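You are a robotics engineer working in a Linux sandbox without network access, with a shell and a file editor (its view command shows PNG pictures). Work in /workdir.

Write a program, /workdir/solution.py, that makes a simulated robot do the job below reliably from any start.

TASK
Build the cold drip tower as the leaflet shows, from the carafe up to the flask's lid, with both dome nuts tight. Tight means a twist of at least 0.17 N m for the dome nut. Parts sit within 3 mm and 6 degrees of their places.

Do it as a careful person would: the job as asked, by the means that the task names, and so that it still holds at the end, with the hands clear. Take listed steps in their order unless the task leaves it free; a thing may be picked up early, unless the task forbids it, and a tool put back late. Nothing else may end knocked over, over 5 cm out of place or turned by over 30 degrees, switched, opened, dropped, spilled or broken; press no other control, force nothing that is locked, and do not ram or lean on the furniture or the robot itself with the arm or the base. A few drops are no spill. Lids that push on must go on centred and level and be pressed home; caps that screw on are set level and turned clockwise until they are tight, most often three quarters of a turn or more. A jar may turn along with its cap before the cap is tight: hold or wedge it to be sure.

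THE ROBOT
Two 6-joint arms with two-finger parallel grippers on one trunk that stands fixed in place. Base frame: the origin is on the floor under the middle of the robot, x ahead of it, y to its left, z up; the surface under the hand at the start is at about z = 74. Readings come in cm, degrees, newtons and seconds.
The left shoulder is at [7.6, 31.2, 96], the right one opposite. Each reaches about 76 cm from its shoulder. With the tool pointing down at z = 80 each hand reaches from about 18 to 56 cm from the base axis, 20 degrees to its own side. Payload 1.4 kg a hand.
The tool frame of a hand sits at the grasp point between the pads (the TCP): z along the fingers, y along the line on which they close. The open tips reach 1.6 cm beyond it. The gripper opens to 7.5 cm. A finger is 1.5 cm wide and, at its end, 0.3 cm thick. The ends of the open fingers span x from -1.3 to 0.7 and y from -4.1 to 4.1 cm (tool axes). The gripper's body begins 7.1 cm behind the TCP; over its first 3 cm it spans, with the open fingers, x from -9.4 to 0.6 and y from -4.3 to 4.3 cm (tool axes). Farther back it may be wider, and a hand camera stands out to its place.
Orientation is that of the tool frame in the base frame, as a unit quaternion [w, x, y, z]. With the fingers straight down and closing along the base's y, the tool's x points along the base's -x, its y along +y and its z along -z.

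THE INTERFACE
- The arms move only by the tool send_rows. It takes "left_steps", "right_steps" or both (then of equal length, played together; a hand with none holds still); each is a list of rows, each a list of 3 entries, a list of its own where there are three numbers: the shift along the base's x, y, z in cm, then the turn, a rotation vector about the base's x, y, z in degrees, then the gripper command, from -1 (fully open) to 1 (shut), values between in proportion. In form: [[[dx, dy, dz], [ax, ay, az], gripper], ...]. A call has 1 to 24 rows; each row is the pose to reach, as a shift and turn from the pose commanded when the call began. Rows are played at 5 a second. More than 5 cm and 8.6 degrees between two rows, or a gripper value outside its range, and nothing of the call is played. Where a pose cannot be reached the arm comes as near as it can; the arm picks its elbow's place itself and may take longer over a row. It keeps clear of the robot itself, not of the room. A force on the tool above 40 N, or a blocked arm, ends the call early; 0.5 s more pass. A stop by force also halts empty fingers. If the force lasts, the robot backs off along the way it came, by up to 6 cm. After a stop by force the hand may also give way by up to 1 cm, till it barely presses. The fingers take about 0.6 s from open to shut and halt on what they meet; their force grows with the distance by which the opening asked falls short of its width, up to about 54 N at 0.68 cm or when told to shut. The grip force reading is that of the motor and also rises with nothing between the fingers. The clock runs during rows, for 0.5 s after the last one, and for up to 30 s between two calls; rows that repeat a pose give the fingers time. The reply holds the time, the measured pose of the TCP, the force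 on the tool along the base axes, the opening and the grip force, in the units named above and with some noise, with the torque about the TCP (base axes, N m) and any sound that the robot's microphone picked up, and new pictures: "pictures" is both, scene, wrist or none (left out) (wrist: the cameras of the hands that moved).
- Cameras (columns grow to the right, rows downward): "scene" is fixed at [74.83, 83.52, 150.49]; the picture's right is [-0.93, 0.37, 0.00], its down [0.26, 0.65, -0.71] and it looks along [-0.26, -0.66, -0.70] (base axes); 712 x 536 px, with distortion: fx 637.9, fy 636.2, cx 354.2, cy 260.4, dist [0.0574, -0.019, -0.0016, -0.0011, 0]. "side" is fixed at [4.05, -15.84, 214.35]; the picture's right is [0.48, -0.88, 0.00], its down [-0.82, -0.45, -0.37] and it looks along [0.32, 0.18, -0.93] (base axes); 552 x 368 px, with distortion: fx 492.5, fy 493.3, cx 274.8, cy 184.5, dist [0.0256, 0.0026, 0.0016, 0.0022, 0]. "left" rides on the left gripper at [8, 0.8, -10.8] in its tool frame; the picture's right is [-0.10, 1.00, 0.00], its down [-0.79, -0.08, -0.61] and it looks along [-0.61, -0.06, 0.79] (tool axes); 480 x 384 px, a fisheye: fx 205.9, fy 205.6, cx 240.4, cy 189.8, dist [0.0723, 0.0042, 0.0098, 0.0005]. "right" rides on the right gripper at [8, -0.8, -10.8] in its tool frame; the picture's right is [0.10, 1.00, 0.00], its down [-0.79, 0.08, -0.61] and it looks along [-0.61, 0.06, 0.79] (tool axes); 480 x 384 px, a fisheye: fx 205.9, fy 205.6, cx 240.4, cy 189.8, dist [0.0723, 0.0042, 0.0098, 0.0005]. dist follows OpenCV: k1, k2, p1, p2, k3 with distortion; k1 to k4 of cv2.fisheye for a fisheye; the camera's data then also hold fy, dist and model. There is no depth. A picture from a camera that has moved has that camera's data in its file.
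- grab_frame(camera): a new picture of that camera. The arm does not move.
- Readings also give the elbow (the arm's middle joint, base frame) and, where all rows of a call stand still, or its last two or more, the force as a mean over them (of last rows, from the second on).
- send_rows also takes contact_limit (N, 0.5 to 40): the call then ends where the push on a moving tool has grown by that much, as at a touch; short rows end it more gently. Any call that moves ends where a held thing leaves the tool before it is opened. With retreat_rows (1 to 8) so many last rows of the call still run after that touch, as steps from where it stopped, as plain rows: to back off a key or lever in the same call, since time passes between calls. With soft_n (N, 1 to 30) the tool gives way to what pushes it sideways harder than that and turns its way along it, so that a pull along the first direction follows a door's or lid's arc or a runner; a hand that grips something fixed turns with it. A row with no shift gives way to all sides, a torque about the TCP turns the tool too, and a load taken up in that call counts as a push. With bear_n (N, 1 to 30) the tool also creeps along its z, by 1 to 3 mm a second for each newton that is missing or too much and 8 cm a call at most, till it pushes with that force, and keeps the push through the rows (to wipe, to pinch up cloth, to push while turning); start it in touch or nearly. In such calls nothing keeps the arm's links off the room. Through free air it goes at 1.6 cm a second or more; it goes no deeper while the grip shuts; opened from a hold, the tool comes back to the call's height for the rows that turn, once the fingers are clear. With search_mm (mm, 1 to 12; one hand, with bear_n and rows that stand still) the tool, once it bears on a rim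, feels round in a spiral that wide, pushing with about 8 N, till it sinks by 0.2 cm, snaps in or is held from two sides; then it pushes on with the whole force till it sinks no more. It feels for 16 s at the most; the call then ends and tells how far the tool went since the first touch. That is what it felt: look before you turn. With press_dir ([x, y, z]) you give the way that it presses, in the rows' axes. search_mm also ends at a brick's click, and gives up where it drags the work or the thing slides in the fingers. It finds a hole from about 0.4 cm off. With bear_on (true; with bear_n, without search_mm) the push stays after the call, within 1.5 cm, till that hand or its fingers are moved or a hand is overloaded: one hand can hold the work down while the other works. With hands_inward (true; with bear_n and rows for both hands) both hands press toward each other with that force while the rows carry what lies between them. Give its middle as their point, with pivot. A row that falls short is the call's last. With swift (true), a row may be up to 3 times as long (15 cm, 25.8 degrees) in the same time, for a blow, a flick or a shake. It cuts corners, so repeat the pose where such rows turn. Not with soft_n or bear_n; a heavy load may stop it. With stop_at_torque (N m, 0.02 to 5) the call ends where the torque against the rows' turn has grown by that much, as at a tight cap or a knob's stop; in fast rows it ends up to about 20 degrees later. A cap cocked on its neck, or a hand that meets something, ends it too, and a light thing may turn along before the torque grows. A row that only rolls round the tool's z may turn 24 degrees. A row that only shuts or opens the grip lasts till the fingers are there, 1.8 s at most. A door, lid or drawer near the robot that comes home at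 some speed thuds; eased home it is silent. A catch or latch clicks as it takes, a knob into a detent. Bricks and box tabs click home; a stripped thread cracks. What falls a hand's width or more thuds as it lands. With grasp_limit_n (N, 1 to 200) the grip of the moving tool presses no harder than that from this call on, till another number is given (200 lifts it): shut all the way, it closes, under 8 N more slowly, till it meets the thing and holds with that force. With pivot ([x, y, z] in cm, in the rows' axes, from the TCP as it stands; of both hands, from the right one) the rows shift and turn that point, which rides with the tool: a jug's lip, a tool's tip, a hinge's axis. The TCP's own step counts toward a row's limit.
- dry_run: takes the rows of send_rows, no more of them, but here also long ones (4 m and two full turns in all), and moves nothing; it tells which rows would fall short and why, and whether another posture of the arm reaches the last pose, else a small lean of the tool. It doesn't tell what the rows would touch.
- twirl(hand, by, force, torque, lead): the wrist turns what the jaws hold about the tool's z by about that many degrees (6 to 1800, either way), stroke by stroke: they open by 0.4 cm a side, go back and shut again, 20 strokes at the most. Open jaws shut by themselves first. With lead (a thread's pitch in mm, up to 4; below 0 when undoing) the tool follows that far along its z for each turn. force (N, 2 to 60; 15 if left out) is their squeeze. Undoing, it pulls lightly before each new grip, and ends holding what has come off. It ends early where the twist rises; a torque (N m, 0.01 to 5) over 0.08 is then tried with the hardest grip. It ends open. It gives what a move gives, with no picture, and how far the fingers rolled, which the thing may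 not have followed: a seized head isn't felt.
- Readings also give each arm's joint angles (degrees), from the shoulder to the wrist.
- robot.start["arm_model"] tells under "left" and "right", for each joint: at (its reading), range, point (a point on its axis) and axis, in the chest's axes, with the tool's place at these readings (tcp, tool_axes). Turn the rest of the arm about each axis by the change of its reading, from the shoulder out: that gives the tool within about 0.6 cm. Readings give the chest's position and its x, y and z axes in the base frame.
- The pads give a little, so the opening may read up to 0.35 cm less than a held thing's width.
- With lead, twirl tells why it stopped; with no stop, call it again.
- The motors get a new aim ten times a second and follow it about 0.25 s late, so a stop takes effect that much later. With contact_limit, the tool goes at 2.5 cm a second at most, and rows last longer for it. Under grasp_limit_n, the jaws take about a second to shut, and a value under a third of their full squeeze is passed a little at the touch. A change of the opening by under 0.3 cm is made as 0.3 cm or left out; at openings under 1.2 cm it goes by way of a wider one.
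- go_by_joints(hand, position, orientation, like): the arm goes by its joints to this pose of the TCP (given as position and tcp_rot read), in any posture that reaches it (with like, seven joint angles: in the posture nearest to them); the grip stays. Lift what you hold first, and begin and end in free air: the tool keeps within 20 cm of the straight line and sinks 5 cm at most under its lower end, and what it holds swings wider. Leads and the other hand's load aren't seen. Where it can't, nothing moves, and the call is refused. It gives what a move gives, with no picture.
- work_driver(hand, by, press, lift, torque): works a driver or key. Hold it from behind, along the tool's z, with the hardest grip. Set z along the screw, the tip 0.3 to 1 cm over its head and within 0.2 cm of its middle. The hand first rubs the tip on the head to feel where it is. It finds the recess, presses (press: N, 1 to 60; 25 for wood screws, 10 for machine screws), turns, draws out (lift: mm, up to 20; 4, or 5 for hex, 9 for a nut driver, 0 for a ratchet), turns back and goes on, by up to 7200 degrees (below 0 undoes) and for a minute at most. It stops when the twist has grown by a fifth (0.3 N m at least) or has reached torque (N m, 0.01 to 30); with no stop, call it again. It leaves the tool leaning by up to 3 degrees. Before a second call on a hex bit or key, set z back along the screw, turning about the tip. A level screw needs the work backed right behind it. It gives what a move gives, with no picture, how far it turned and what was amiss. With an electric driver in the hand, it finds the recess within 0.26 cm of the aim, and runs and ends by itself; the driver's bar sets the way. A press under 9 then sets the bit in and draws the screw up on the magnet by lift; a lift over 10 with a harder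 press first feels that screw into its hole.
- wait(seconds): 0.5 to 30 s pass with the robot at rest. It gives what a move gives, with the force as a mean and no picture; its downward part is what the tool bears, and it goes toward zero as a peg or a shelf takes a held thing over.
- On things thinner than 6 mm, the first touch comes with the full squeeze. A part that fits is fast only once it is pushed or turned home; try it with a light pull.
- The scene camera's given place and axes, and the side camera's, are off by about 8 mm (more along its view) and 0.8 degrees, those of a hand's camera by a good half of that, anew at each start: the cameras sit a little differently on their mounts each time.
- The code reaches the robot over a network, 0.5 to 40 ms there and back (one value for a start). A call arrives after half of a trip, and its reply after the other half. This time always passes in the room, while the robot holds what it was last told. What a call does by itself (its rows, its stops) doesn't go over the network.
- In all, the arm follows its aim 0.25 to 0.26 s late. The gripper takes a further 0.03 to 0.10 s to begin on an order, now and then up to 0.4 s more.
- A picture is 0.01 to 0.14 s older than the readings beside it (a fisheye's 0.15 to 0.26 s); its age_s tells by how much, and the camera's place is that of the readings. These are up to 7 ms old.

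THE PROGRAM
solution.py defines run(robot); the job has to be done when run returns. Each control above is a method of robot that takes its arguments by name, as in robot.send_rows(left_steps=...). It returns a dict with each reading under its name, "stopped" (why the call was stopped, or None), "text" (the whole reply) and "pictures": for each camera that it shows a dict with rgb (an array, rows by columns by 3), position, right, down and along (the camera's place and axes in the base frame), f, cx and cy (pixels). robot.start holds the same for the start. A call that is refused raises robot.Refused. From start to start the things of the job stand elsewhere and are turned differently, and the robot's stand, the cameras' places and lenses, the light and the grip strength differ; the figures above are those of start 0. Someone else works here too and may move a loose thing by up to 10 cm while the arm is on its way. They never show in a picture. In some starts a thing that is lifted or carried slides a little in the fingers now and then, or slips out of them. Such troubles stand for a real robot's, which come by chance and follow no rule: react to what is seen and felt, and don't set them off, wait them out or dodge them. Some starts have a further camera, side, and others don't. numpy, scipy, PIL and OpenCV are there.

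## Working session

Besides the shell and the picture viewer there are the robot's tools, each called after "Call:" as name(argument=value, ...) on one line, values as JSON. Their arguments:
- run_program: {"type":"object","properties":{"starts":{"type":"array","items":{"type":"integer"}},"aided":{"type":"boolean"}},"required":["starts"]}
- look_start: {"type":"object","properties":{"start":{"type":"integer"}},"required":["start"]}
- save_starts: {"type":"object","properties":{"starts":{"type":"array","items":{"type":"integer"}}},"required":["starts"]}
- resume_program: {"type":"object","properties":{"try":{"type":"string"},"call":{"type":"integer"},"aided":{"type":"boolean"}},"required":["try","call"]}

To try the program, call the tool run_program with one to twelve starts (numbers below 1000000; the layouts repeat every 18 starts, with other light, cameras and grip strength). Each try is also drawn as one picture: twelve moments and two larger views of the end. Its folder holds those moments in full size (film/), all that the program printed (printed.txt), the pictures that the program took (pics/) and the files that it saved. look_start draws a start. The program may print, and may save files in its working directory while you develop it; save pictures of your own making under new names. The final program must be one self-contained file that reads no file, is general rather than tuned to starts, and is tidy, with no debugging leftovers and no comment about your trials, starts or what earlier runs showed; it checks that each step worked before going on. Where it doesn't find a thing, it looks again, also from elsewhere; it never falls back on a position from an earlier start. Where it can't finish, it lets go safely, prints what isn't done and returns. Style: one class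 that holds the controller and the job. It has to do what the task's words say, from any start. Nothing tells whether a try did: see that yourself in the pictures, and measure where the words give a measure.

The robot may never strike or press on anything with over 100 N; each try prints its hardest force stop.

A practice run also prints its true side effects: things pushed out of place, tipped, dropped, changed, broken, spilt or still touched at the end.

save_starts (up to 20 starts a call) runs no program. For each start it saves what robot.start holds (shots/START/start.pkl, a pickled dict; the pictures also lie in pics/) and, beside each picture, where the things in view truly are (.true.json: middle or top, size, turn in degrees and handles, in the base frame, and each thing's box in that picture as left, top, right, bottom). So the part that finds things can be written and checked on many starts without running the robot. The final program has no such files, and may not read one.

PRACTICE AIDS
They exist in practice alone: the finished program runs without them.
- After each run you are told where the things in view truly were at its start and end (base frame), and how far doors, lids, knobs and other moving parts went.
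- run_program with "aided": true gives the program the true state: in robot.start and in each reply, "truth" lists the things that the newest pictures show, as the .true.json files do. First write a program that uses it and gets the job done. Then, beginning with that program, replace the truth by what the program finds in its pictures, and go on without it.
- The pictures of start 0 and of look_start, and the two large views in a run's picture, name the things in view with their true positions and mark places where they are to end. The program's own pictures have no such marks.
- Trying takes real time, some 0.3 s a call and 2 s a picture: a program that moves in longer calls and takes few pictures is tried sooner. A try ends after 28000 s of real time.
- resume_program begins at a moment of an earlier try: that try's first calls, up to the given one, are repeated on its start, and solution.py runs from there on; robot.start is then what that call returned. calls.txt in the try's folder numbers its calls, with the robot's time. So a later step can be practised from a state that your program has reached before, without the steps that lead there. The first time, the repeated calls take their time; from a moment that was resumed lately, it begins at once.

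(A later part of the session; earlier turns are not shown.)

```bash
cd /workdir; cat dev/job.py | sed -n 790,1180p
```

```text
                if thing.how.press:
                    self.press(side, self.tool(side), thing.how.press, lead)
                return self.approach(side, self.tool(side), lead)
        raise RuntimeError(f'the {thing.name} does not go in')

    def line_up(self, side, thing, step):
        """Comes down on the mouth of the seat in short legs, each of which makes up for what the cameras show."""
        if self.height(thing, step) < step.entry + 0.5:
            self.glide(side, [raised(self.tool(side), step.entry + 2 - self.height(thing, step))], 1.5)
        self.check_grip(side, thing, step)
        self.glide(side, [self.above(thing, step, step.entry + height) for height in (2.2, 1.5)], 2.2)
        self.inspect(side, thing, step.support)
        for height in (0.7, 0.5, 0.4, 0.35):
            self.check_grip(side, thing, step)
            self.approach(side, self.above(thing, step, step.entry + height))
            self.inspect(side, thing, step.support)
            miss = twist_between(thing.T, self.above(thing, step, step.entry + height) @ thing.grip)
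            if norm(miss[:2]) < 0.1 and norm(miss[3:]) < 1.5 and height - miss[2] < 0.9:
                break

    def sink(self, side, thing, step, lead):
        """Lets a thing down into its seat. False if it sticks on the way."""
        height, stalls = self.height(thing, step), 0
        while stalls < 3:
            if stalls:
                self.wiggle(side, self.above(thing, step, height), lead, 1.5 + 1.5 * stalls, 0.1 + 0.15 * stalls)
            else:
                goal = max(step.entry - 0.7 if height > step.entry - 0.3 else height - 4, step.short - 0.7, -0.3)
                self.approach(side, self.above(thing, step, goal), lead, 0.5)
            self.loosen(thing, spread_of(0.08, 0.1, 1.5))
            self.inspect(side, thing, step.support)
            before, height = height, self.height(thing, step)
            if height < step.short + 0.15 or stalls and height < step.short + np.clip(0.4 * (step.entry - step.short), 0.25, 0.6):
                return True
            stalls = 0 if before - height > 0.3 else stalls + 1
        return False

    def press(self, side, T, force, lead):
        """Bears down at a true pose with this force, or with what the joints' range allows, and eases off again."""
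        ramp = [twisted(leaning_on(side, self.aim(side, T), -newtons * UP), lead * [1, 1, 0, 1, 1, 1])
                for newtons in np.linspace(0, force, 2 + int(force / 2))]
        ramp = list(itertools.takewhile(lambda A: posture(side, A) and posture(side, A).margin > 1, ramp))
        self.play({side: steps_through([self.command[side]] + ramp + ramp[-1:] * 3 + ramp[::-2], 2.0, 4)})

    def press_home(self, side, seal, step):
        """Presses the seal home with the fingertips: first across its middle, then on the side that stays high."""
        force = 13.0
        for _ in range(8):
            before, slope = self.height(seal, step), (step.support.T[:3, 2] - seal.T[:3, 2]) * [1, 1, 0]
            lean = np.degrees(norm(slope))
            if before < 0.2 and lean < 3.5:
                return
            offset, gap = (1.7 * unit(slope), 0.0) if lean > 4 or lean > 2 and before < 0.6 else (np.zeros(3), 3.0)
            point = apply(seal.T, seal.shape.height * UP + offset @ seal.T[:3, :3])
            comfort, T = pressing_pose(side, point, gap, force, self.obstacles(None, seal))
            if comfort < 0:
                break
            self.watch(side, [T, raised(T, 3), leaning_on(side, T, -force * UP)], point, seal.shape.radius)
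            self.travel(side, raised(T, 1.5), gap)
            self.inspect(side, seal, step.support)
            self.settle(side, raised(T, 0.5), 0.12, 0.3)
            lead = self.lag(side)
            self.press(side, raised(T, -before / 2), force, lead)
            self.approach(side, raised(T, 2.0), lead)
            seal.T = twisted(seal.T, self.misfit(seal, place_of(step)) / 2)
            self.loosen(seal, spread_of(0.1, 0.1 + before / 2, 5))
            self.inspect(side, seal, step.support)
            force = min(force + (2 if before - self.height(seal, step) > 0.5 else 5), HARDEST_PRESS)
        raise RuntimeError('the seal does not go home')

    def swing_round(self, side, nut, step, tilt, azimuth, push, **options):
        """Swings the hand round a nut to this azimuth, bearing down with this force, once the fingers have opened or shut."""
        for _ in range(2):
            place, begin = raised(place_of(step), self.height(nut, step)), [azimuth_of(self.tool(side)), 180 - lean_of(self.tool(side))]
            angles = np.linspace(begin, [azimuth, tilt], 2 + int(norm(np.subtract(begin, [azimuth, tilt])) / 19))
            goals = [turning_pose(place, *pair) for pair in angles[1:]]
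            rows = [reachable(side, twisted(self.aim(side, raised(T, SAG)), give(side, T, -push * UP)), self.spare) for T in goals]
            cut = self.play({side: [self.command[side]] + rows + rows[-1:]}, swift=True, **options)
            if not cut or 'force' in cut or 'blocked' in cut:
                break
        if cut:
            raise RuntimeError(cut)

    def screw(self, side, nut, step):
        """Turns a nut down stroke by stroke, until it takes more than the twist that is asked for. Ends with the fingers off it."""
        scene, place = self.obstacles(None, nut), place_of(step)
        stroke = widest_stroke(side, place, scene)
        self.make_way(side, [turning_pose(place, a, stroke.tilt) for a in np.linspace(stroke.first, stroke.last, 7)])
        begin, tilt = azimuth_of(self.tool(side)), 180 - lean_of(self.tool(side))
        end, twists, idle = min([begin] + free_swing(side, place, tilt, np.arange(begin, stroke.last, -5), scene)), [], []
        self.hand_over(nut, None)
        try:
            for _ in range(5400 // max(stroke.span, 60)):
                begin, low = azimuth_of(self.tool(side)), self.height(nut, step) < 0.25
                self.fingers[side] = 1.0
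                for azimuth in np.linspace(begin, end, 2 + int(low * abs(begin - end) / 38))[1:]:
                    self.swing_round(side, nut, step, tilt, azimuth, 1.5, grasp_limit_n=200 if low else nut.how.squeeze)
                    (twists if low else idle).append(self.reply[side + '_torque'][2])
                    self.note_stroke(side, nut, step, None)
                    if np.median(([0] * 3 + twists)[-3:]) - np.median(idle or [0.05]) > NUT_TORQUE + 0.05:
                        return
                self.fingers[side], tilt, end = 1 - 2 * nut.how.opened / OPEN, stroke.tilt, stroke.last
                self.swing_round(side, nut, step, tilt, stroke.first, 0)
                self.loosen(nut, spread_of(0.03, 0.06, 0.5))
                if self.look(side, step.support, nut).seen[1] is False:
                    nut.doubted = True
                    raise RuntimeError('the nut has come off its rod')
                self.settle(side, turning_pose(raised(place_of(step), self.height(nut, step)), stroke.first, tilt), 0.2, 0.2)
            raise RuntimeError('the nut does not get tight')
        finally:
            self.fingers[side] = 1 - 2 * nut.how.released / OPEN
            self.swing_round(side, nut, step, tilt, np.clip(azimuth_of(self.tool(side)), *np.percentile([stroke.first, end], [30, 70])), 0)

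    def open_fingers(self, side, gap):
        for _ in range(3):
            if abs(self.gap(side) - gap) > 0.4:
                self.set_fingers(side, gap)

    def let_go(self, side, thing):
        self.hand_over(thing, None)
        self.open_fingers(side, thing.how.released)
        self.glide(side, leaving(thing, thing.how, self.tool(side)), 2.0)

    def check_seat(self, side, thing, step):
        """Looks at a thing that has been let go, to see that it is over its place."""
        thing.T = twisted(thing.T, self.misfit(thing, raised(place_of(step), step.short * (thing.name == 'seal'))) / 2)
        window = spread_for(thing, 0.12, 0.15 + abs(self.height(thing, step)) / 2, 1.5, 1)
        self.loosen(thing, window)
        seen = [self.sight(self.look(camera, step.support, without=thing), thing, window) for camera in (side, OTHER[side])]
        miss = self.misfit(thing, place_of(step))
        thing.doubted = True not in seen and not within(thing, step.support)
        if thing.doubted or norm(miss[:2]) > 0.4 or norm(miss[3:]) > (12 if thing.name == 'seal' else 5):
            raise RuntimeError(f'the {thing.name} does not sit in its place')

    def in_seat(self, step):
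        """The part that stands in the seat of this step, if one does."""
        for thing in self.things:
            miss = self.misfit(thing, place_of(step))
            unfinished = step.short + 0.4 if thing.name in ('nut', 'seal') else 0.3
            if thing.name == step.name and not thing.holder and norm(miss[:2]) < 0.4 and -unfinished <= miss[2] < 0.6:
                return thing if norm(miss[3:]) < (15 if thing.name == 'seal' else 5) else None
        return None

    def add_part(self, step):
        """Does one step of the leaflet, or what is left of it."""
        thing = self.in_seat(step)
        if thing is None:
            thing = self.fetch(step)
            side = thing.holder
            self.seat(side, thing, step)
        else:
            side = min(sides_for(step, self.obstacles(None, thing)), key=lambda side: norm(self.tool(side)[:3, 3] - thing.T[:3, 3]))
        if thing.name == 'nut':
            if not thing.holder:
                self.reach_nut(side, thing, step)
            self.screw(side, thing, step)
        if thing.holder or thing.name == 'nut':
            self.let_go(side, thing)
            self.check_seat(side, thing, step)
        if thing.name == 'seal':
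            self.press_home(side, thing, step)
        if self.height(thing, step) > 0.3:
            thing.doubted = True
            raise RuntimeError(f'the {thing.name} is not down in its place')
        self.tower.append(thing)

    def reach_nut(self, side, nut, step):
        """Brings the open fingers round a nut that sits on its rod."""
        stroke = widest_stroke(side, place_of(step), self.obstacles(None, nut))
        T = turning_pose(nut.T, stroke.first, stroke.tilt)
        nut.how = HANDLING['nut']
        self.make_way(side, [T, raised(T, 4)])
        self.travel(side, raised(T, 3.5), nut.how.opened)
        self.look(side, step.support, nut)
        self.settle(side, turning_pose(nut.T, stroke.first, stroke.tilt), 0.2, 0.2)

    # ------------------------------------------------------------ setting things right

    def find_again(self, thing):
        """Looks for a thing that may have moved or turned over: where it was, then round there, then all over the table."""
        spot = middle_of(thing)
        window = spread_for(thing, 0.8, 0.8, 10, 5) if spot[2] > TABLE + 6 or thing.name == 'shelf' else spread_for(thing, 0.6, 0.3, 6)
        self.loosen(thing, window)
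        view = self.survey_from(nearer_side(spot), spot, 0, CLOSE_UP, thing)
        seen = view and self.sight(view, thing, window) and thing.share > SURE_SHARE
        self.forget(thing)
        if seen and thing.name in TUMBLES and spot[2] < TABLE + 6:
            options = sorted(self.candidates(view, thing.name, middle_of(thing), 2.5, True), key=lambda option: -option.quality)
            seen = not options or options[0].quality < FIND_QUALITY or options[0].thing.T[:3, 2] @ thing.T[:3, 2] > 0.85
        if seen:
            self.things.append(thing)
            thing.doubted = False
        else:
            self.refuted.append(thing)
            self.search(spot, view)

    def find_tower(self):
        """Finds the base anew, and takes what is built on it along."""
        base = self.tower[0]
        for swerve, side in itertools.product((0, 30, -30), SIDES):
            view = self.survey_from(side, base.T[:3, 3], swerve, varied(OVERVIEW, height=32))
            loose = [thing for thing in self.things if not among(thing, self.tower)]
            self.things = list(loose)
            if view:
                self.find(view, ['base'], base.T[:3, 3], 15)
            found, self.things = self.things[len(loose):], loose + self.tower
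            if found:
                motion = twisted(base.T, self.misfit(base, found[0].T)) @ inverse(base.T)
                for thing in self.tower:
                    thing.T, thing.doubted = motion @ thing.T, False
                self.loosen_tower(0.4, 1.5)
                self.sight(view, base)
                return
        raise RuntimeError('cannot find the base')

    def lose(self, side, thing):
        """Frees a thing that has slid or fallen out of the fingers, and expects it right below them."""
        self.hand_over(thing, None)
        self.set_fingers(side, thing.how.opened)
        step = next_step(self.tower)
        floor = place_of(step)[2, 3] if norm(self.misfit(thing, place_of(step))[:2]) < 1.5 else self.floor_under(thing.name, thing.T[:3, 3])
        thing.T[2, 3], thing.doubted = min(floor, thing.T[2, 3]), True

    def recover(self):
        """Lets go of what is not properly held, and finds again what has left its known place."""
        for side in SIDES:
            thing = self.held(side)
            if thing and not self.holding(side):
                self.lose(side, thing)
            elif thing and thing.doubted:
                self.loosen(thing, SLIP)
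                thing.doubted = not self.look(side, thing).seen[0]
        if self.tower[0].doubted:
            self.find_tower()
        self.search(self.tower[0].T[:3, 3])
        for _ in range(10):
            doubted = [thing for thing in self.things if thing.doubted and not thing.holder and not among(thing, self.tower)]
            if doubted:
                self.find_again(doubted[0])

    def persist(self, task, *arguments):
        """Does a task; after each trouble it takes stock and goes at it again."""
        for attempt in range(7):
            try:
                self.recover()
                return task(*arguments)
            except (RuntimeError, self.robot.Refused) as trouble:
                self.note(trouble)
                last = trouble
        raise RuntimeError(last)

    def note(self, trouble):
        print('Trying again:', trouble)

    # ------------------------------------------------------------ bringing the base within reach

    def move_base(self):
        """Slides the base by its rods to where the hands can reach all of the tower. False if it is best left where it stands."""
        base = self.tower[0]
        choice = choose_site(base, [thing for thing in self.things if thing is not base], self.trays, self.scene)
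        if choice is None:
            return False
        site, holds = choice
        self.make_way('left', [backed(rod_pose('left', base.T, holds['left']), distance) for distance in (0, 5)])
        for side in SIDES:
            self.travel(side, backed(rod_pose(side, base.T, holds[side]), 4), ROD_OPENING)
        for distance, side in itertools.product((1.0, 0.0), SIDES):
            if self.look(side, base).seen[0] is False:
                base.doubted = True
                raise RuntimeError('the base is not where it was')
            self.settle(side, backed(rod_pose(side, base.T, holds[side]), distance), 0.2, 0.5)
        try:
            self.set_both_fingers(0, grasp_limit_n=200)
            if not all(0.3 < self.gap(side) < 1.9 for side in SIDES):
                raise RuntimeError('the fingers missed the rods')
            self.slide(base, site, holds)
        finally:
            base.doubted = True
            self.set_both_fingers(ROD_OPENING)
            self.drive({side: eased_steps([T, raised(backed(T, 4), 1)], 2.0) for side, T in self.command.items()})
        return True

    def set_both_fingers(self, gap, **options):
        self.fingers = dict.fromkeys(SIDES, 1 - 2 * gap / OPEN)
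        self.drive({side: [self.command[side]] * 3 for side in SIDES}, **options)

    def slide(self, base, site, holds):
        """Takes much of the base's weight with both hands, slides it to the site, and lets it down without strain."""
        leads = {side: self.lag(side) for side in SIDES}

        def move(stages):
            cut = self.play({side: [twisted(lifting(side, self.aim(side, rod_pose(side, T, holds[side])), share * self.lift), leads[side])
                                    for T, share in stages + stages[-1:]] for side in SIDES})
            rods = [np.array([T[:3, 3] * [1, 1, 0] for T in poses])
                    for poses in zip(*((rod_pose(side, base.T, holds[side]), self.tool(side)) for side in SIDES))]
            (middle, span), (new_middle, new_span) = ((pair.mean(0), pair[0] - pair[1]) for pair in rods)
            base.T = shifted(about(middle, swing(span, new_span)) @ base.T, new_middle - middle)
            self.note_carry(holds)
            if cut:
                self.lift *= 0.85
                raise RuntimeError(cut)

        move([(base.T, share) for share in (0.25, 0.5, 0.75, 1)])
        move([(T, 1) for T in steps_between(base.T, site, 0.6, 2.5)])
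        move([(T, 1) for T in steps_between(site, twisted(site, np.clip(twist_between(base.T, site), -SLIDE_LEAD, SLIDE_LEAD)), 0.5, 2)])
        move([(base.T, share) for share in (1, 0.7, 0.4, 0)])

    # ------------------------------------------------------------ the whole job

    def calibrate(self, view):
        self.cast[view.side] = table_chroma(view)
        view.tone[..., 1:] -= self.cast[view.side]
        self.mount[view.side] = fit_mount(view, self.mount[view.side], self.gap(view.side))
        view.eye = self.tool(view.side) @ self.mount[view.side]

    def survey(self):
        """Finds the base and the trays from above the rods, then the parts on each tray."""
        self.drive({side: eased_steps([T, pose(tool_axes(0, 25), [*T[:2, 3], 106])], 4.0) for side, T in self.command.items()})
        for count, (x, y, azimuth, tilt) in enumerate(LOOKOUTS):
            goals = {side: pose(tool_axes(azimuth * sign, tilt), [x, 5 + y * sign, 106]) for side, sign in OUTWARD.items()}
            self.drive({side: eased_steps([self.command[side], T], 4.0) + [T] for side, T in goals.items()})
            for side in SIDES:
                view = self.view(side)
                if count == 0:
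                    self.calibrate(view)
                for thing in self.things:
                    self.sight(view, thing)
                if self.missing(['base']):
                    self.find(view, ['base'], np.array([50, 6]), 26)
                if not any(tray.T[1, 3] * OUTWARD[side] > 0 for tray in self.trays):
                    self.find(view, ['tray'], np.array([48, 5 + 30 * OUTWARD[side]]), 24, TRAY_QUALITY)
            if self.things and len(self.trays) == 2:
                break
        else:
            raise RuntimeError('cannot find the base and the two trays')
        self.tower = self.things[:1]
        self.trays.sort(key=lambda tray: -tray.T[1, 3])
        self.arrange([])
        for swerve, (k, side) in itertools.product((0, 25), enumerate(SIDES)):
            view = self.survey_from(side, self.trays[k].T[:3, 3], swerve * OUTWARD[side])
            if view and not swerve:
                self.find_tray(view, k)
            if view:
                self.take_stock(view, self.trays[k].T[:3, 3] + [3, 0, 0], 22, LAID_OUT[side])
                self.sight(view, self.trays[k])
        self.search(self.trays[1].T[:3, 3] + [12, 0, 0])
        self.holders = [(thing.name, thing.T) for thing in self.things if thing.name in HOLDERS and not fallen(thing)]
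        self.arrange(self.things)

    def find_tray(self, view, k):
        """Finds a tray anew from above. The shelves hide the right one's far rim, so the spacers on its pegs tell its pose best."""
        centre = self.trays[k].T[:3, 3]
        spacers = [option.thing for option in self.candidates(view, 'spacer', centre, 22, False) if option.quality > FIND_QUALITY] if k else []
        self.loosen(self.trays[k], spread_of(1, 0, 0, 2))
        if not self.arrange(spacers):
            self.find(view, ['tray'], centre, 13, TRAY_QUALITY)
            if len(self.trays) > 2:
                self.trays[k] = self.trays.pop()
            self.arrange([])

    def arrange(self, things):
        """Works out where the leaflet, the wall and the ridges are. True if two spacers among these things show the right tray's pose."""
        feet = [thing.T[:3, 3] * [1, 1, 0] for thing in things if thing.name == 'spacer']
        pairs = [(a, b) for a, b in itertools.permutations(feet, 2) if abs(norm(b - a) - PEG_SPAN) < 0.8 and abs(heading(b - a) - 90) < 15]
        for a, b in pairs[:1]:
            self.trays[1].T = pose(yaw(heading(b - a)), (a + b) / 2 + TABLE * UP) @ pose(None, [0, PEG_ROW, 0])
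        self.room, self.ridges = room_round(self.trays[1]), ridges_of(self.trays, self.holders)
        return bool(pairs)

    def withdraw(self):
        """Stands down whatever is still held, and takes both hands well away from the tower."""
        for side in SIDES:
            try:
                if self.held(side) and self.holding(side):
                    self.put_down(self.held(side))
                self.rest(side, self.obstacles(side))
            except (RuntimeError, self.robot.Refused) as trouble:
                print(f'The {side} hand stays where it is:', trouble)

    def build(self):
        try:
            self.survey()
            for _ in range(3 * (len(self.tower) == 1)):
                if not self.persist(self.move_base):
                    break
            while len(self.tower) <= len(LEAFLET):
                self.persist(self.add_part, next_step(self.tower))
            print('The tower is built.')
        except (RuntimeError, self.robot.Refused) as trouble:
            print(f'Stopped: {trouble}. Not done:', ', '.join(name for name, *_ in LEAFLET[max(len(self.tower) - 1, 0):]))
        self.withdraw()
```

```bash
cd /workdir; cat dev/plan.py | sed -n 1,330p
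```

```text
from geo import *
from arm import *
from shapes import *

# ---------------------------------------------------------------- clearances and routes

# The room that each solid of a hand (tips, shanks, roots, body, camera), the arm and a held thing need for close work.
ROOM_NEEDED = np.array([0.15, 0.15, 0.35, 0.35, 0.6, 0.6, 0.7, 0.7, 0.9, 0.9, 0.9, 1.2, 0.5])
MARGIN_NEEDED = 3.0
ROUTE_GAP, TIGHT_GAP = 2.5, 1.4
STAND_FRONT = 17.5
ROBOT = [box((-40, STAND_FRONT), (-45, 45), (0, 87))] + [box((-6, 11), (y - 6, y + 6), (0, 104)) for y in (-30, 30)]


def tray_frame(tray):
    """A tray's pose with x pointing away from the robot."""
    return pose(yaw(wrap(heading(tray.T[:3, 1]), 90)), tray.T[:3, 3])


def room_round(tray):
    """The robot's stand and shoulders, and the leaflet and the wall that border on the right-hand tray."""
    leaflet = [(x - 0.085 * y, y, z) for x, z in ((22, 0), (32, 40), (50, 0), (50, 40)) for y in (-35, 23)]
    wall = itertools.product((-80, 80), (-60, -25), (-74, 120))
    return ROBOT + [hull(apply(tray_frame(tray), leaflet)), hull(apply(tray_frame(tray), list(wall)))]


def ridges_of(trays, holders):
    """Balls along the trays' rims, along the ribs of the right-hand one on which the shelves lie, and round the pegs and cups."""
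    points = [np.zeros((0, 3))]
    for tray in trays:
        corners = np.array([[1, 1, 1], [-1, 1, 1], [-1, -1, 1], [1, -1, 1]]) * (tray.shape.outer.corners.max(0) - 0.3)
        points += [apply(tray.T, np.linspace(corners[k - 1], corners[k], 40)) for k in range(4)]
    for tray, x, y in itertools.product(trays[1:], RIB_PAIRS, (-RIB_SPAN, RIB_SPAN)):
        points.append(apply(tray_frame(tray), np.linspace([x - 2.7, y, RIB_TOP - 0.3], [x + 2.7, y, RIB_TOP - 0.3], 9)))
    balls = [solid_balls(HOLDERS[name]) + [*home[:3, 3], 0] for name, home in holders]
    return np.vstack(balls + [np.pad(np.vstack(points), ((0, 0), (0, 1)), constant_values=0.3)])


def balls_of(things, swell=0.0):
    return np.vstack([np.zeros((0, 4))] + [np.c_[apply(t.T, t.shape.balls[:, :3]), t.shape.balls[:, 3] + swell] for t in things])


def arm_balls(side, T, gap):
    """Balls that stand for an arm and its hand as the other arm's obstacle."""
    hand = hand_shape(side, round(gap))
    points = np.vstack([hand.corners, hand.balls[::5, :3]])
    balls = [np.c_[apply(T, points), np.full(len(points), 2.5)]]
    joints = posture(side, T)
    if joints is not None:
        centres, radii = link_balls(joints)
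        balls.append(np.c_[centres, radii + 2.5])
    return np.vstack(balls)


def depth_in(planes, points):
    """About how far each point lies outside a convex solid, or outside each of a stack of them."""
    return (planes[..., :3] @ points.T + planes[..., 3:]).max(-2)


def clearances(side, T, gap, scene, load=None):
    """How far each solid of the hand, the arm and the load are from all obstacles, and the joints from their limits."""
    balls, room = scene.balls, scene.room
    joints = posture(side, T) and posture(side, twisted(T, -error_rates(side, T) @ scene.errors[side]))
    gaps = np.full(len(ROOM_NEEDED), 9.0)
    if joints is None or joints.margin < 0:
        return -gaps, -90.0
    hand = hand_shape(side, round(gap, 1))
    local = apply(inverse(T), balls[:, :3])
    near = (np.abs(local - hand.middle) < np.array([13, 10, 13]) + balls[:, 3:]).all(1)
    if near.any():
        gaps[:-2] = (depth_in(hand.planes, local[near]) - balls[near, 3]).min(1)
    corners = apply(T, hand.corners)
    centres, radii = link_balls(joints)
    free = np.min([corners[:, 2] - TABLE - TRAY_FLOOR] + [depth_in(solid.planes, corners) for solid in room], 0)
    np.minimum.at(gaps, hand.owners, free)
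    gaps[-2] = min([(depth_in(solid.planes, centres[2:]) - radii[2:]).min() for solid in room] + [9.0])
    if len(balls):
        gaps[-2] = min(gaps[-2], ((cdist(centres, balls[:, :3]) - balls[:, 3]).min(1) - radii).min())
    if load is not None:
        outer, corners = load.shape.outer, apply(T @ load.grip, load.shape.outer.corners)
        gaps[-1] = min([corners[:, 2].min() - TABLE - TRAY_FLOOR] + [depth_in(solid.planes, corners).min() for solid in room])
        if len(balls):
            gaps[-1] = min(gaps[-1], (depth_in(outer.planes, apply(inverse(load.grip), local)) - balls[:, 3]).min())
    return gaps, joints.margin


def ease(side, stations, scene):
    """How comfortable the worst of these (pose, finger gap) pairs is: 1 will just do, 3 is plenty."""
    worst = 3.0
    for T, gap in stations:
        gaps, margin = clearances(side, T, gap, scene)
        worst = min(worst, (gaps / ROOM_NEEDED).min(), margin / MARGIN_NEEDED)
        if worst < 0:
            break
    return worst


def hands_apart(*hands):
    """The same for two hands, each a (side, pose, finger gap), that come close to each other."""
    worst = 3.0
    for (side, T, gap), (other, B, width) in (hands, hands[::-1]):
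        points = apply(inverse(T) @ B, hand_shape(other, round(width, 1)).balls[:, :3])
        gaps = depth_in(hand_shape(side, round(gap, 1)).planes, points).min(1)
        worst = min(worst, (gaps / ROOM_NEEDED[:-2]).min() / 2)
    return worst


def pose_distance(A, B):
    return norm(A[:3, 3] - B[:3, 3]) + 8 * norm(A[:3, :3] - B[:3, :3])


def way_out(T, room_at, needed):
    """The nearest pose in the open that a straight move up or back reaches from T, or T itself."""
    gap, margin = room_at(T)
    back, ways = -toward(azimuth_of(T)), []
    for direction in (UP, unit(2 * UP + back), unit(UP + back), unit(UP + 3 * back), back):
        for distance in np.arange(0, 20, 0.75):
            here, free = room_at(shifted(T, distance * direction))
            if here < min(gap - 0.15, 1.0) or free < min(margin - 0.5, MARGIN_NEEDED):
                break
            if here >= needed + 0.2:
                ways.append(distance * direction)
                break
    return shifted(T, min(ways, key=norm, default=0))


def find_route(start, goal, room_at, needed, random):
    """Poses that lead from the start to the goal in straight legs; room_at gives a pose's clearance and joint margin."""
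    ends = [(T, *room_at(T)) for T in (start, goal)]

    def fits(T):
        gap, margin = room_at(T)
        return (gap >= min([needed] + [g - 0.15 + 0.25 * max(norm(T[:3, 3] - E[:3, 3]) - 1, 0) for E, g, _ in ends])
                and margin >= min([MARGIN_NEEDED] + [m - 0.5 for _, _, m in ends if m > 0]))

    def free(A, B):
        steps = steps_between(A, B, 1.5, 5)[:-1]
        return all(fits(T) for T in steps[2::5] + steps)

    if free(start, goal):
        return [goal]
    trees = [[start]], [[goal]]
    whole = twist_between(start, goal)
    for attempt in range(900):
        T = twisted(start, whole * np.clip(random.uniform(-0.4, 1.4), 0, 1))
        spread = random.uniform(0.2, 1 + attempt / 150)
        step = random.standard_normal(5) * [7, 7, 6, 18, 12] * spread
        T = pose(yaw(step[3]) @ T[:3, :3] @ turn([0, step[4], 0]), T[:3, 3] + step[:3] + spread * np.array([-2, 0, 4]))
        if not fits(T):
            continue
        joined = []
        for tree in trees:
            nearest = sorted(tree, key=lambda branch: pose_distance(branch[-1], T))[:2]
            joined.append(next((branch + [T] for branch in tree[:1] + nearest if free(branch[-1], T)), None))
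            tree += [joined[-1]] if joined[-1] else []
        if all(joined):
            path, route = joined[0] + joined[1][-2::-1], []
            while len(path) > 1:
                path = path[next(k for k in range(len(path) - 1, 0, -1) if k == 1 or free(path[0], path[k])):]
                route.append(path[0])
            return route
    return None


def eased_steps(poses, strides):
    """Rows along a path that slow down at its ends and corners."""
    rows = []
    for A, B, stride in zip(poses, poses[1:], np.broadcast_to(strides, len(poses) - 1)):
        twist = twist_between(A, B)
        count = max(1, int(np.ceil(1.5 * max(norm(twist[:3]) / stride, norm(twist[3:]) / 8))))
        rows += [twisted(A, twist * t * t * (3 - 2 * t)) for t in np.arange(1, count + 1) / count]
    return rows


# ---------------------------------------------------------------- how each part is handled


def handling(width, heights, tilts, squeeze, entry, rise=1.0, slack=1.4, short=0.0, press=0.0, along=0.1):
    """The fingertips reach down to one of these heights on a part, where it is so wide, and lean by one of the tilts.

    The part first touches its seat when it is entry above it. The fingers bring it to within short, press it, open by
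    slack and rise. With a slack below zero they hold it from within."""
    return Record(width=width, heights=heights, tilts=tilts, squeeze=squeeze, entry=entry, rise=rise, short=short, press=press,
                  along=along, depth=None, inside=slack < 0, released=min(OPEN, width + slack), opened=min(OPEN, width + (2.2 if slack > 0 else slack)))


HANDLING = dict(
    carafe=handling(5.84, (3.2,), (45, 40, 52, 33), 20, 0.55),
    collar=handling(5.0, (0.7,), (36, 42, 30, 24), 20, 0.9),
    shelf=handling(2.7, (-0.65, -0.45), (27, 30, 23, 33, 36, 39), 200, 1.0, rise=3.0, slack=-1.9),
    beaker=handling(5.6, (3.6,), (45, 40, 52, 33), 20, 1.2),
    filter=handling(1.38, (3.2,), (26, 32, 20), 20, 5.5, rise=3.5, slack=0.6),
    dish=handling(5.8, (0.7,), (36, 42, 30, 24), 20, 0.65, short=0.25),
    spacer=handling(1.58, (6.0, 4.5), (45, 52, 38, 60), 15, 1.0),
    nut=handling(2.4, (0.35,), (36, 42, 30), 20, 1.0, short=0.65),
    valve=handling(4.96, (2.5,), (40, 46, 33), 25, 2.17),
    seal=handling(4.42, (1.35,), (38, 44, 32), 5, 1.46, short=1.1),
    flask=handling(5.78, (5.0, 3.6), (48, 55, 42), 35, 1.9, press=10),
    lid=handling(1.56, (1.8,), (44, 49, 38), 35, 0.65, press=5))
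SHELF_END = handling(5.78, (0.1, 0.4), (30, 38, 20, 46, 52, 58, 10), 200, 1.0, rise=3.0, along=-7.3)
ANY_TILT = (36, 27, 45, 18, 9, 0, -6, -12, 54, 63, 72)

# How wide a fallen part is where it can be taken, and at which of its heights that is.
GIRTHS = dict(carafe=(5.84, 2.8, 1.6, 4.2), beaker=(5.6, 3.0, 4.5), flask=(5.78, 4.5, 6.5), spacer=(1.58, 2.5, 4.0), collar=(5.0, 1.5),
              dish=(5.8, 1.15), filter=(4.74, 0.3), seal=(3.52, 0.7), lid=(5.88, 1.0), valve=(4.96, 3.05), nut=(2.4, 0.6))

# Fingers that spread in a shelf's hole hold it firmly only while they are so deep in it that their gap stays under this.
DEEP_GAP = 2.78

# The leaflet: each part, what it sits on, on which rod, and how high.
LEAFLET = (('carafe', 'base', 0, BASE_TOP - 0.55), ('collar', 'carafe', 0, 7.69), ('shelf', 'base', 0, SLEEVE_TOP),
           ('beaker', 'shelf', 0, 0.0), ('filter', 'beaker', 0, 1.68), ('dish', 'beaker', 0, 6.54),
           ('spacer', 'base', 1, SLEEVE_TOP + 1.2), ('spacer', 'base', -1, SLEEVE_TOP + 1.2), ('shelf', 'base', 0, SLEEVE_TOP + 11.7),
           ('nut', 'base', 1, SLEEVE_TOP + 12.9), ('nut', 'base', -1, SLEEVE_TOP + 12.9), ('valve', 'shelf', 0, -0.97),
           ('seal', 'valve', 0, 2.6), ('flask', 'seal', 0, 0.3), ('lid', 'flask', 0, 8.85))
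HARDEST_PRESS, BASE_LIFT, LONGEST_LEAD, ROD_OPENING = 28.0, 5.3, 4.8, 5.5
FINGERTIP = np.array([0.65, 0, 1.62])
SPINS = [pose(yaw(angle)) for angle in np.arange(0, 360, 7.5)]


def next_step(tower):
    """The leaflet's step that follows on this much of the tower."""
    name, on, rod, height = LEAFLET[len(tower) - 1]
    entry = ROD_TOP - height if on == 'base' and name != 'carafe' else HANDLING[name].entry
    return Record(name=name, support=[thing for thing in tower if thing.name == on][-1],
                  offset=np.array([rod * ROD_SPAN, 0, height]), entry=entry, short=HANDLING[name].short,
                  leans=((entry - 2.4, entry + 1.6), (0, 10 * (name == 'shelf'))), footing=np.zeros(2))


def step_aside(name, T, lean=0):
    """The step that stands a part here for the time being; it may be let go leaning on its edge."""
    footing = np.minimum(SHAPES[name].outer.corners[:, :2].max(0), RIB_SPAN)
    return Record(name=name, support=Record(T=T), offset=np.zeros(3), entry=1.5, short=0.3, leans=((0,), (lean,)), footing=footing)


def place_of(step):
    return pose(yaw(heading(step.support.T[:3, 0])), apply(step.support.T, step.offset))


def hovering(step, T, height):
    """The tool's pose that has a part so high over its place, from the pose T that has it there.

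    Round the tops of the rods a shelf leans about its long axis, which leaves its holes in line and adds to the reach."""
    place, lean, axis = place_of(step), np.interp(height, *step.leans), toward(azimuth_of(T) + 90)
    if not step.footing.any():
        axis = place[:3, 0] * np.sign(place[:3, 0] @ axis)
    edge = norm(axis @ place[:3, 1::-1] * step.footing) * np.sin(np.radians(abs(lean)))
    return raised(about(place[:3, 3], -lean * axis) @ T, height + edge)


def makeshifts(thing):
    """The ways to hold a part that serve for moving it to a handier place. On a fallen one the fingertips reach a depth past its axis."""
    how = HANDLING[thing.name]
    if fallen(thing):
        width, *heights = GIRTHS[thing.name]
        tilts = [tilt + sign * lean_of(thing.T) for tilt in (25, 40, 10, -5, 52) for sign in (1, -1)]
        return [varied(handling(width, heights, tilts, how.squeeze, how.entry, rise=3.0), press=how.press, depth=depth) for depth in (1.2, 0.7, 0.3)]
    if thing.name == 'shelf':
        return [SHELF_END, varied(how, heights=(-0.5, 0.1), tilts=(27, 18, 34, 41))]
    return [varied(how, tilts=ANY_TILT)]


def trust(how, height, tilt):
    """How far a grip can be relied on, on the scale of comfort: a shelf tips on fingers that are steep or shallow in it."""
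    if how.inside:
        return np.interp(tilt, (30, 33, 39, 45), (3, 0.8, 0.4, 0.25)) * (1 if height < -0.3 else 0.2)
    return 2 * how.depth if how.depth else 3.0


def fingertips_at(point, azimuth, tilt):
    axes = tool_axes(azimuth, tilt)
    return pose(axes, point - axes @ FINGERTIP)


def grasp_frame(how, height, tilt):
    """The tool's pose in a part's frame, coming from the part's -x."""
    if how.depth:
        axes = tool_axes(0, tilt)
        return pose(axes, height * UP - axes @ (FINGERTIP - [0.5 + 0.45 * how.depth, 0, how.depth]))
    along = how.along + np.interp(tilt, (-12, 0, 18, 30, 55, 90), (-0.85, -0.6, -0.25, 0, 0, 0.7))
    return fingertips_at([0.032 * tilt - 0.85 if how.inside else along, 0, height], 0, tilt)


def standoff(thing, grasp):
    """The pose above a grasp from which the fingertips just clear the thing."""
    axis = thing.T[:3, 2] if thing.name == 'shelf' or thing.holder else UP
    top = (apply(thing.T, thing.shape.outer.corners) @ axis).max()
    return shifted(grasp, (top + 2.8 - grasp[:3, 3] @ axis) * axis)


def backed(T, distance):
    return shifted(T, -distance * toward(azimuth_of(T)))


def leaving(thing, how, T):
    """The poses by which a hand withdraws from a part that it has let go."""
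    up = raised(T, how.rise)
    return [up] if how is SHELF_END or how.depth else [up, backed(up, min(thing.shape.radius, 3) + 2.5)]


def pick_stations(thing, how, grasp):
    above = standoff(thing, grasp)
    return [(grasp, how.width)] * how.inside + [(T, how.opened) for T in (grasp, (grasp + above) / 2, above, raised(grasp, 4.5))]


def seat_stations(thing, how, T, step):
    way_down = [hovering(step, T, height) for height in np.linspace(step.entry + 2, step.short, 2 + int(step.entry / 2))]
    way_off = way_down[-1:] + leaving(thing, how, way_down[-1])
    return [(A, how.released) for A in way_off[:1]] + [(A, how.width) for A in way_down] + [(A, how.released) for A in way_off[1:]]


def best_pose(side, candidates, stations_of, scene):
    """The most comfortable of these tool poses, with a liking for those that point away from the shoulder."""
    best = -9.0, None
    aside = [abs(wrap(azimuth_of(T) - heading(T[:3, 3] - SHOULDERS[side]))) / 90 + abs(T[2, 1]) for T in candidates]
    for k in np.argsort(aside):
        if aside[k] < 1.2 and 3 - aside[k] > best[0]:
            score = ease(side, stations_of(candidates[k]), scene)
            score -= aside[k] * np.clip(score - 1, 0.1, 1)
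            best = max(best, (score, candidates[k]), key=lambda pair: pair[0])
    return best


def seat_pose(side, thing, how, grip, step, scene):
    """The best pose of the tool that puts a thing, which it holds at this grip, in its place."""
    candidates = [place_of(step) @ spin @ inverse(grip) for spin in (SPINS if thing.shape.round else SPINS[::24])]
    return best_pose(side, candidates, lambda T: seat_stations(thing, how, T, step), scene)


def grasps_on(thing, hows, sides, scene):
```

```bash
cd /workdir; cat dev/debug.py | head -135; ls runs/055_start54 | grep -v '^f[0-9]' | head -40
```

```text
# dev wrapper: logs, saves frames and states; uses truth where a detector is missing
import sys,os,pickle,time,traceback,json
sys.path.insert(0,'/workdir/dev')
from job import *
import dv,world
np.set_printoptions(precision=2,suppress=True,linewidth=200)
class Counting:
    def __init__(s,robot,n=0): s.r=robot; s.n=n; s.start=robot.start; s.Refused=robot.Refused; s.last=None
    def __getattr__(s,k):
        def f(**kw):
            s.n+=1; s.last=getattr(s.r,k)(**kw); return s.last
        return f
KNOWN={'time','arm_model','stopped','text','pictures','truth','chest position','chest axes'}
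class Dev(TowerBuilder):
    nframe=0; truth=None; lift=1.0; spare=1.0
    def say(s,*a): print(f'[{s.robot.n} {s.reply["time"]:.0f}s]',*a,file=open('log.txt','a'))
    def view(s,side):
        v=super().view(side); r=s.robot.last; s.truth=r.get('truth'); s.lastpic=r['pictures'][side]; s.lastview=v; return v
    def dump(s,tag):
        v=s.lastview; pic=dict(s.lastpic)
        rec=dict(cam=v.side,tag=tag,pic=pic,truth=s.truth,read={k:x for k,x in s.reply.items() if k not in('pictures','text','truth')},eye=s.tool(v.side)@s.mount[v.side],mount=s.mount[v.side],cast=s.cast[v.side],
                 things=[(t.name,t.T.copy(),t.holder) for t in s.things+s.trays],tools={h:s.tool(h) for h in SIDES},call=s.robot.n)
        pickle.dump(rec,open(f'f{s.nframe:03d}.pkl','wb')); s.nframe+=1
    def true_of(s,t):
        c=[x for x in s.truth or [] if dv.NAMES.get(x['name'])==t.name]
        m=apply(t.T,[0,0,t.shape.height/2])
        return min(c,key=lambda x:norm(m-x['centre'])) if c else None
    def off(s,t):
        x=s.true_of(t)
        if x is None: return ''
        return f'err{apply(t.T,[0,0,t.shape.height/2])-x["centre"]} lean {lean_of(t.T):.1f}/{x["tilt"]}'
    def sight(s,view,thing,window=None,**k):
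        import job
        keep=job.fit_thing; out=[]
        job.fit_thing=lambda *a:(out.append(keep(*a)),out[-1])[1]
        try: r=super().sight(view,thing,window,**k)
        finally: job.fit_thing=keep
        s.shares.append(f'{thing.name[:4]}{"*"*bool(thing.holder)}:'+('-' if not out or out[0] is None else f'{out[0].share:.2f}/{out[0].tint:.1f}/{out[0].count:.0f}')+{True:'',False:'!',None:'?'}[r])
        return r
    shares=[]
    def look(s,side,*things,**k):
        s.shares=[]; r=super().look(side,*things,**k)
        s.say(f'  f{s.nframe} look',side[0],' '.join(s.shares),s.off(things[-1]) if things else ''); s.dump('look'); r.dumped=1; s.moved(); return r
    def moved(s):
        known=vars(s).setdefault('seen_at',[])
        for x in s.truth or []:
            n=dv.NAMES.get(x['name']); c=[t for t in s.things if t.name==n]
            if c and not any(t.holder for t in c) and min(norm(apply(t.T,[0,0,t.shape.height/2])-x['centre']) for t in c)>2 and (n,x['centre']) not in known:
                known.append((n,x['centre'])); s.say('TRUTH elsewhere',n,x['centre'],'tilt',x['tilt'],'yaw',x['yaw'])
    def check_seat(s,side,thing,step):
        s.step=step
        try: return super().check_seat(side,thing,step)
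        finally: s.say('  check',s.shares[-1],s.off(thing)); s.dump('check'); s.report(side,thing,step.support)
    def inspect(s,side,thing,*support):
        try: super().inspect(side,thing,*support)
        finally: support and s.report(side,thing,*support)
    def report(s,side,thing,support):
        a,b=s.true_of(thing),s.true_of(support)
        s.say('   miss',s.misfit(thing,place_of(s.step)),'true',None if not(a and b) else (np.array(a['centre'])-[0,0,a['size'][2]/2]-np.array(b['centre'])+[0,0,b['size'][2]/2]-s.step.support.T[:3,:3]@s.step.offset),a and a['tilt'],'F',s.reply[side+'_contact_force'],'lag',twist_between(s.reading(side),s.command[side])[:3],'gap',s.gap(side))
    def seat(s,side,thing,step): s.say('seat',thing.name); return super().seat(side,thing,step)
    def stand(s,thing,step): s.say('STAND',thing.name,step.support.T[:3,3],step.leans[1]); return super().stand(thing,step)
    def pick(s,plan):
        thing=plan.thing; T=thing.T@plan.grasp; s.say('pick',thing.name,plan.side,'az %.0f tilt %.0f worst %.1f'%(azimuth_of(T),180-lean_of(T),plan.worst),thing.T[:3,3]); super().pick(plan)
        s.say(' gap',s.gap(plan.side),'grip moved',twist_between(inverse(plan.grasp),thing.grip))
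    def note_stroke(s,side,nut,step,cut):
        r=s.reply; x=s.true_of(nut)
        s.say('     stroke az %.0f'%azimuth_of(s.tool(side)),'tq',r[side+'_torque'],'F',r[side+'_contact_force'],'gap',s.gap(side),'grip',r[side+'_gripper_force'],'h %.2f'%s.height(nut,step),x and (x['centre'][2],x['yaw']))
    def note_carry(s,holds):
        if s.aided: s.truth=s.robot.grab_frame(camera='scene').get('truth')
        x=s.true_of(s.tower[0]); s.say(' carry',s.tower[0].T[:3,3],'%.0f'%heading(s.tower[0].T[:3,0]),x and (x['centre'],x['yaw'],x['tilt'],x['foot_top_z'][0]),*[(twist_between(s.tool(h),rod_pose(h,s.tower[0].T,holds[h])),s.reply[h+'_contact_force']) for h in SIDES])
    def note(s,trouble):
        s.say('TROUBLE',repr(trouble),' < '.join(f'{f.name}:{f.lineno}' for f in traceback.extract_tb(trouble.__traceback__)[::-1] if 'debug' not in f.filename))
        s.ntrouble=getattr(s,'ntrouble',0)+1; s.save(f't{s.ntrouble}')
        s.patience-=1
        if s.patience<0: raise KeyError('out of patience')
    patience=12
    def press(s,side,T,force,lead): s.say('  press',force,'tilt %.0f'%(180-lean_of(T)),s.gap(side)); super().press(side,T,force,lead)
    def screw(s,*a):
        if s.skip_nuts: s.say('screw skipped'); a[2].offset[2]+=.65; return
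        super().screw(*a); s.say('tight')
    skip_nuts=False
    def rake(s): s.say('RAKE'); r=super().rake(); s.say('raked',r); return r
    def put_down(s,t): s.say('PUT DOWN',t.name); super().put_down(t)
    def relocate(s,view,L):
        a=s.tool(view.side); super().relocate(view,L); d=twist_between(a,s.tool(view.side))
        if d.any() and norm(d)>1e-6: s.say('  RELOCATE',view.side,d)
    def wiggle(s,*a): s.say('   wiggle',a[-2:]); super().wiggle(*a)
    def let_go(s,side,thing): s.say('let go'); super().let_go(side,thing)
    def find_again(s,thing): s.say('FIND AGAIN',thing.name,thing.T[:3,3]); super().find_again(thing)
    def lose(s,side,thing): s.say('LOST',thing.name,thing.T[:3,3],'gap',s.gap(side)); super().lose(side,thing)
    def find_tower(s): s.say('FIND TOWER'); super().find_tower(); s.say(s.off(s.tower[0]))
    def take(s,reply):
        super().take(reply)
        for k,v in reply.items():
            if k not in KNOWN and not k.startswith(('left_','right_','stops so','stopped in','head pan')) and 'joints allow' not in k: s.say('REPLY',k,v)
    def play(s,paths,**o):
        c=super().play(paths,**o)
        if c: s.say('CUT',c)
        return c
    def save(s,tag=None):
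        st={k:v for k,v in vars(s).items() if k not in('robot','reply','lastview','lastpic')}; st['old_reply']={k:x for k,x in s.reply.items() if k not in('pictures','truth')}
        pickle.dump((s.robot.n,st),open(f'state_{tag or len(s.tower)-1}.pkl','wb')); s.say('== saved',tag or len(s.tower)-1)
    def add_part(s,step): s.step=step; super().add_part(step); s.save()
    def move_base(s): r=super().move_base(); s.say('base moved',r,s.tower[0].T[:3,3]); s.save(); return r
    def survey(s):
        if not s.tower: super().survey(); s.save('survey')
    def pass_over(s,t,m):
        s.say('PASS',t.name,t.holder,m.place[:3,3],'lean %.0f'%lean_of(m.place)); g=inverse(m.grasp); super().pass_over(t,m); s.say(' passed gap',s.gap(t.holder),'grip moved',twist_between(g,t.grip))
    def find(s,view,names,*a,**k):
        n=len(s.P); s.shares=[]; super().find(view,names,*a,**k)
        s.say(f'  f{s.nframe} find',view.side[0],names,' '.join(s.shares),' | '.join(f'{t.name} '+(s.off(t) if t.name!='tray' else f'{t.T[:2,3]} {heading(t.T[:3,0]):.0f}') for t in s.things+s.trays if t.slot.start>=n))
        if getattr(view,'dumped',0)==0: s.dump('find'); view.dumped=1
def run(robot,resume=None,action=None):
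    R=Counting(robot); b=Dev(R)
    if resume:
        R.n,st=pickle.load(open(resume,'rb')); vars(b).update(st)
        upgrade(b)
        for t in b.things+b.trays:
            t.shape=SHAPES[t.name]; t.doubted=getattr(t,'doubted',False); t.share=getattr(t,'share',0)
            if hasattr(t,'how'): t.how.depth=getattr(t.how,'depth',None); t.how=HANDLING[t.name] if t.how.tilts[:5]==HANDLING[t.name].tilts[:5] else SHELF_END if t.how.along<0 else t.how
    t=time.time(); b.aided='truth' in robot.start
    try: (action or Dev.build)(b)
    except Exception as e: traceback.print_exc(file=open('log.txt','a')); print(repr(e),'at part',len(b.tower)); b.save('end')
    if b.aided:
        T=robot.grab_frame(camera='scene').get('truth'); json.dump(T,open('final.json','w'))
    print('parts',len(b.tower)-1,'wall',round(time.time()-t),'cpu',round(time.process_time()))
def offline(path):
    n,st=pickle.load(open(path,'rb')); b=Dev.__new__(Dev); vars(b).update(st); b.reply=st.get('old_reply'); b.robot=Record(n=n)
    for t in b.things+b.trays: t.shape=SHAPES[t.name]
    upgrade(b); return b
def upgrade(b):
    if not hasattr(b,'holders'):
        b.holders=[(n,T) for n,T in getattr(b,'vacated',[]) if n in HOLDERS]+[(t.name,t.T) for t in b.things if t.name in HOLDERS and not t.holder and t.T[2,3]<75]; b.refuted=[]; b.ridges=ridges_of(b.trays,b.holders)
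calls.txt
film
film.png
final.json
log.txt
pics
printed.txt
solution.py
state_0.pkl
state_1.pkl
state_10.pkl
state_11.pkl
state_12.pkl
state_13.pkl
state_14.pkl
state_2.pkl
state_3.pkl
state_4.pkl
state_5.pkl
state_6.pkl
state_7.pkl
state_8.pkl
state_9.pkl
state_survey.pkl
state_t1.pkl
state_t2.pkl
state_t3.pkl
state_t4.pkl
state_t5.pkl
state_t6.pkl
state_t7.pkl
state_t8.pkl
state_t9.pkl
```

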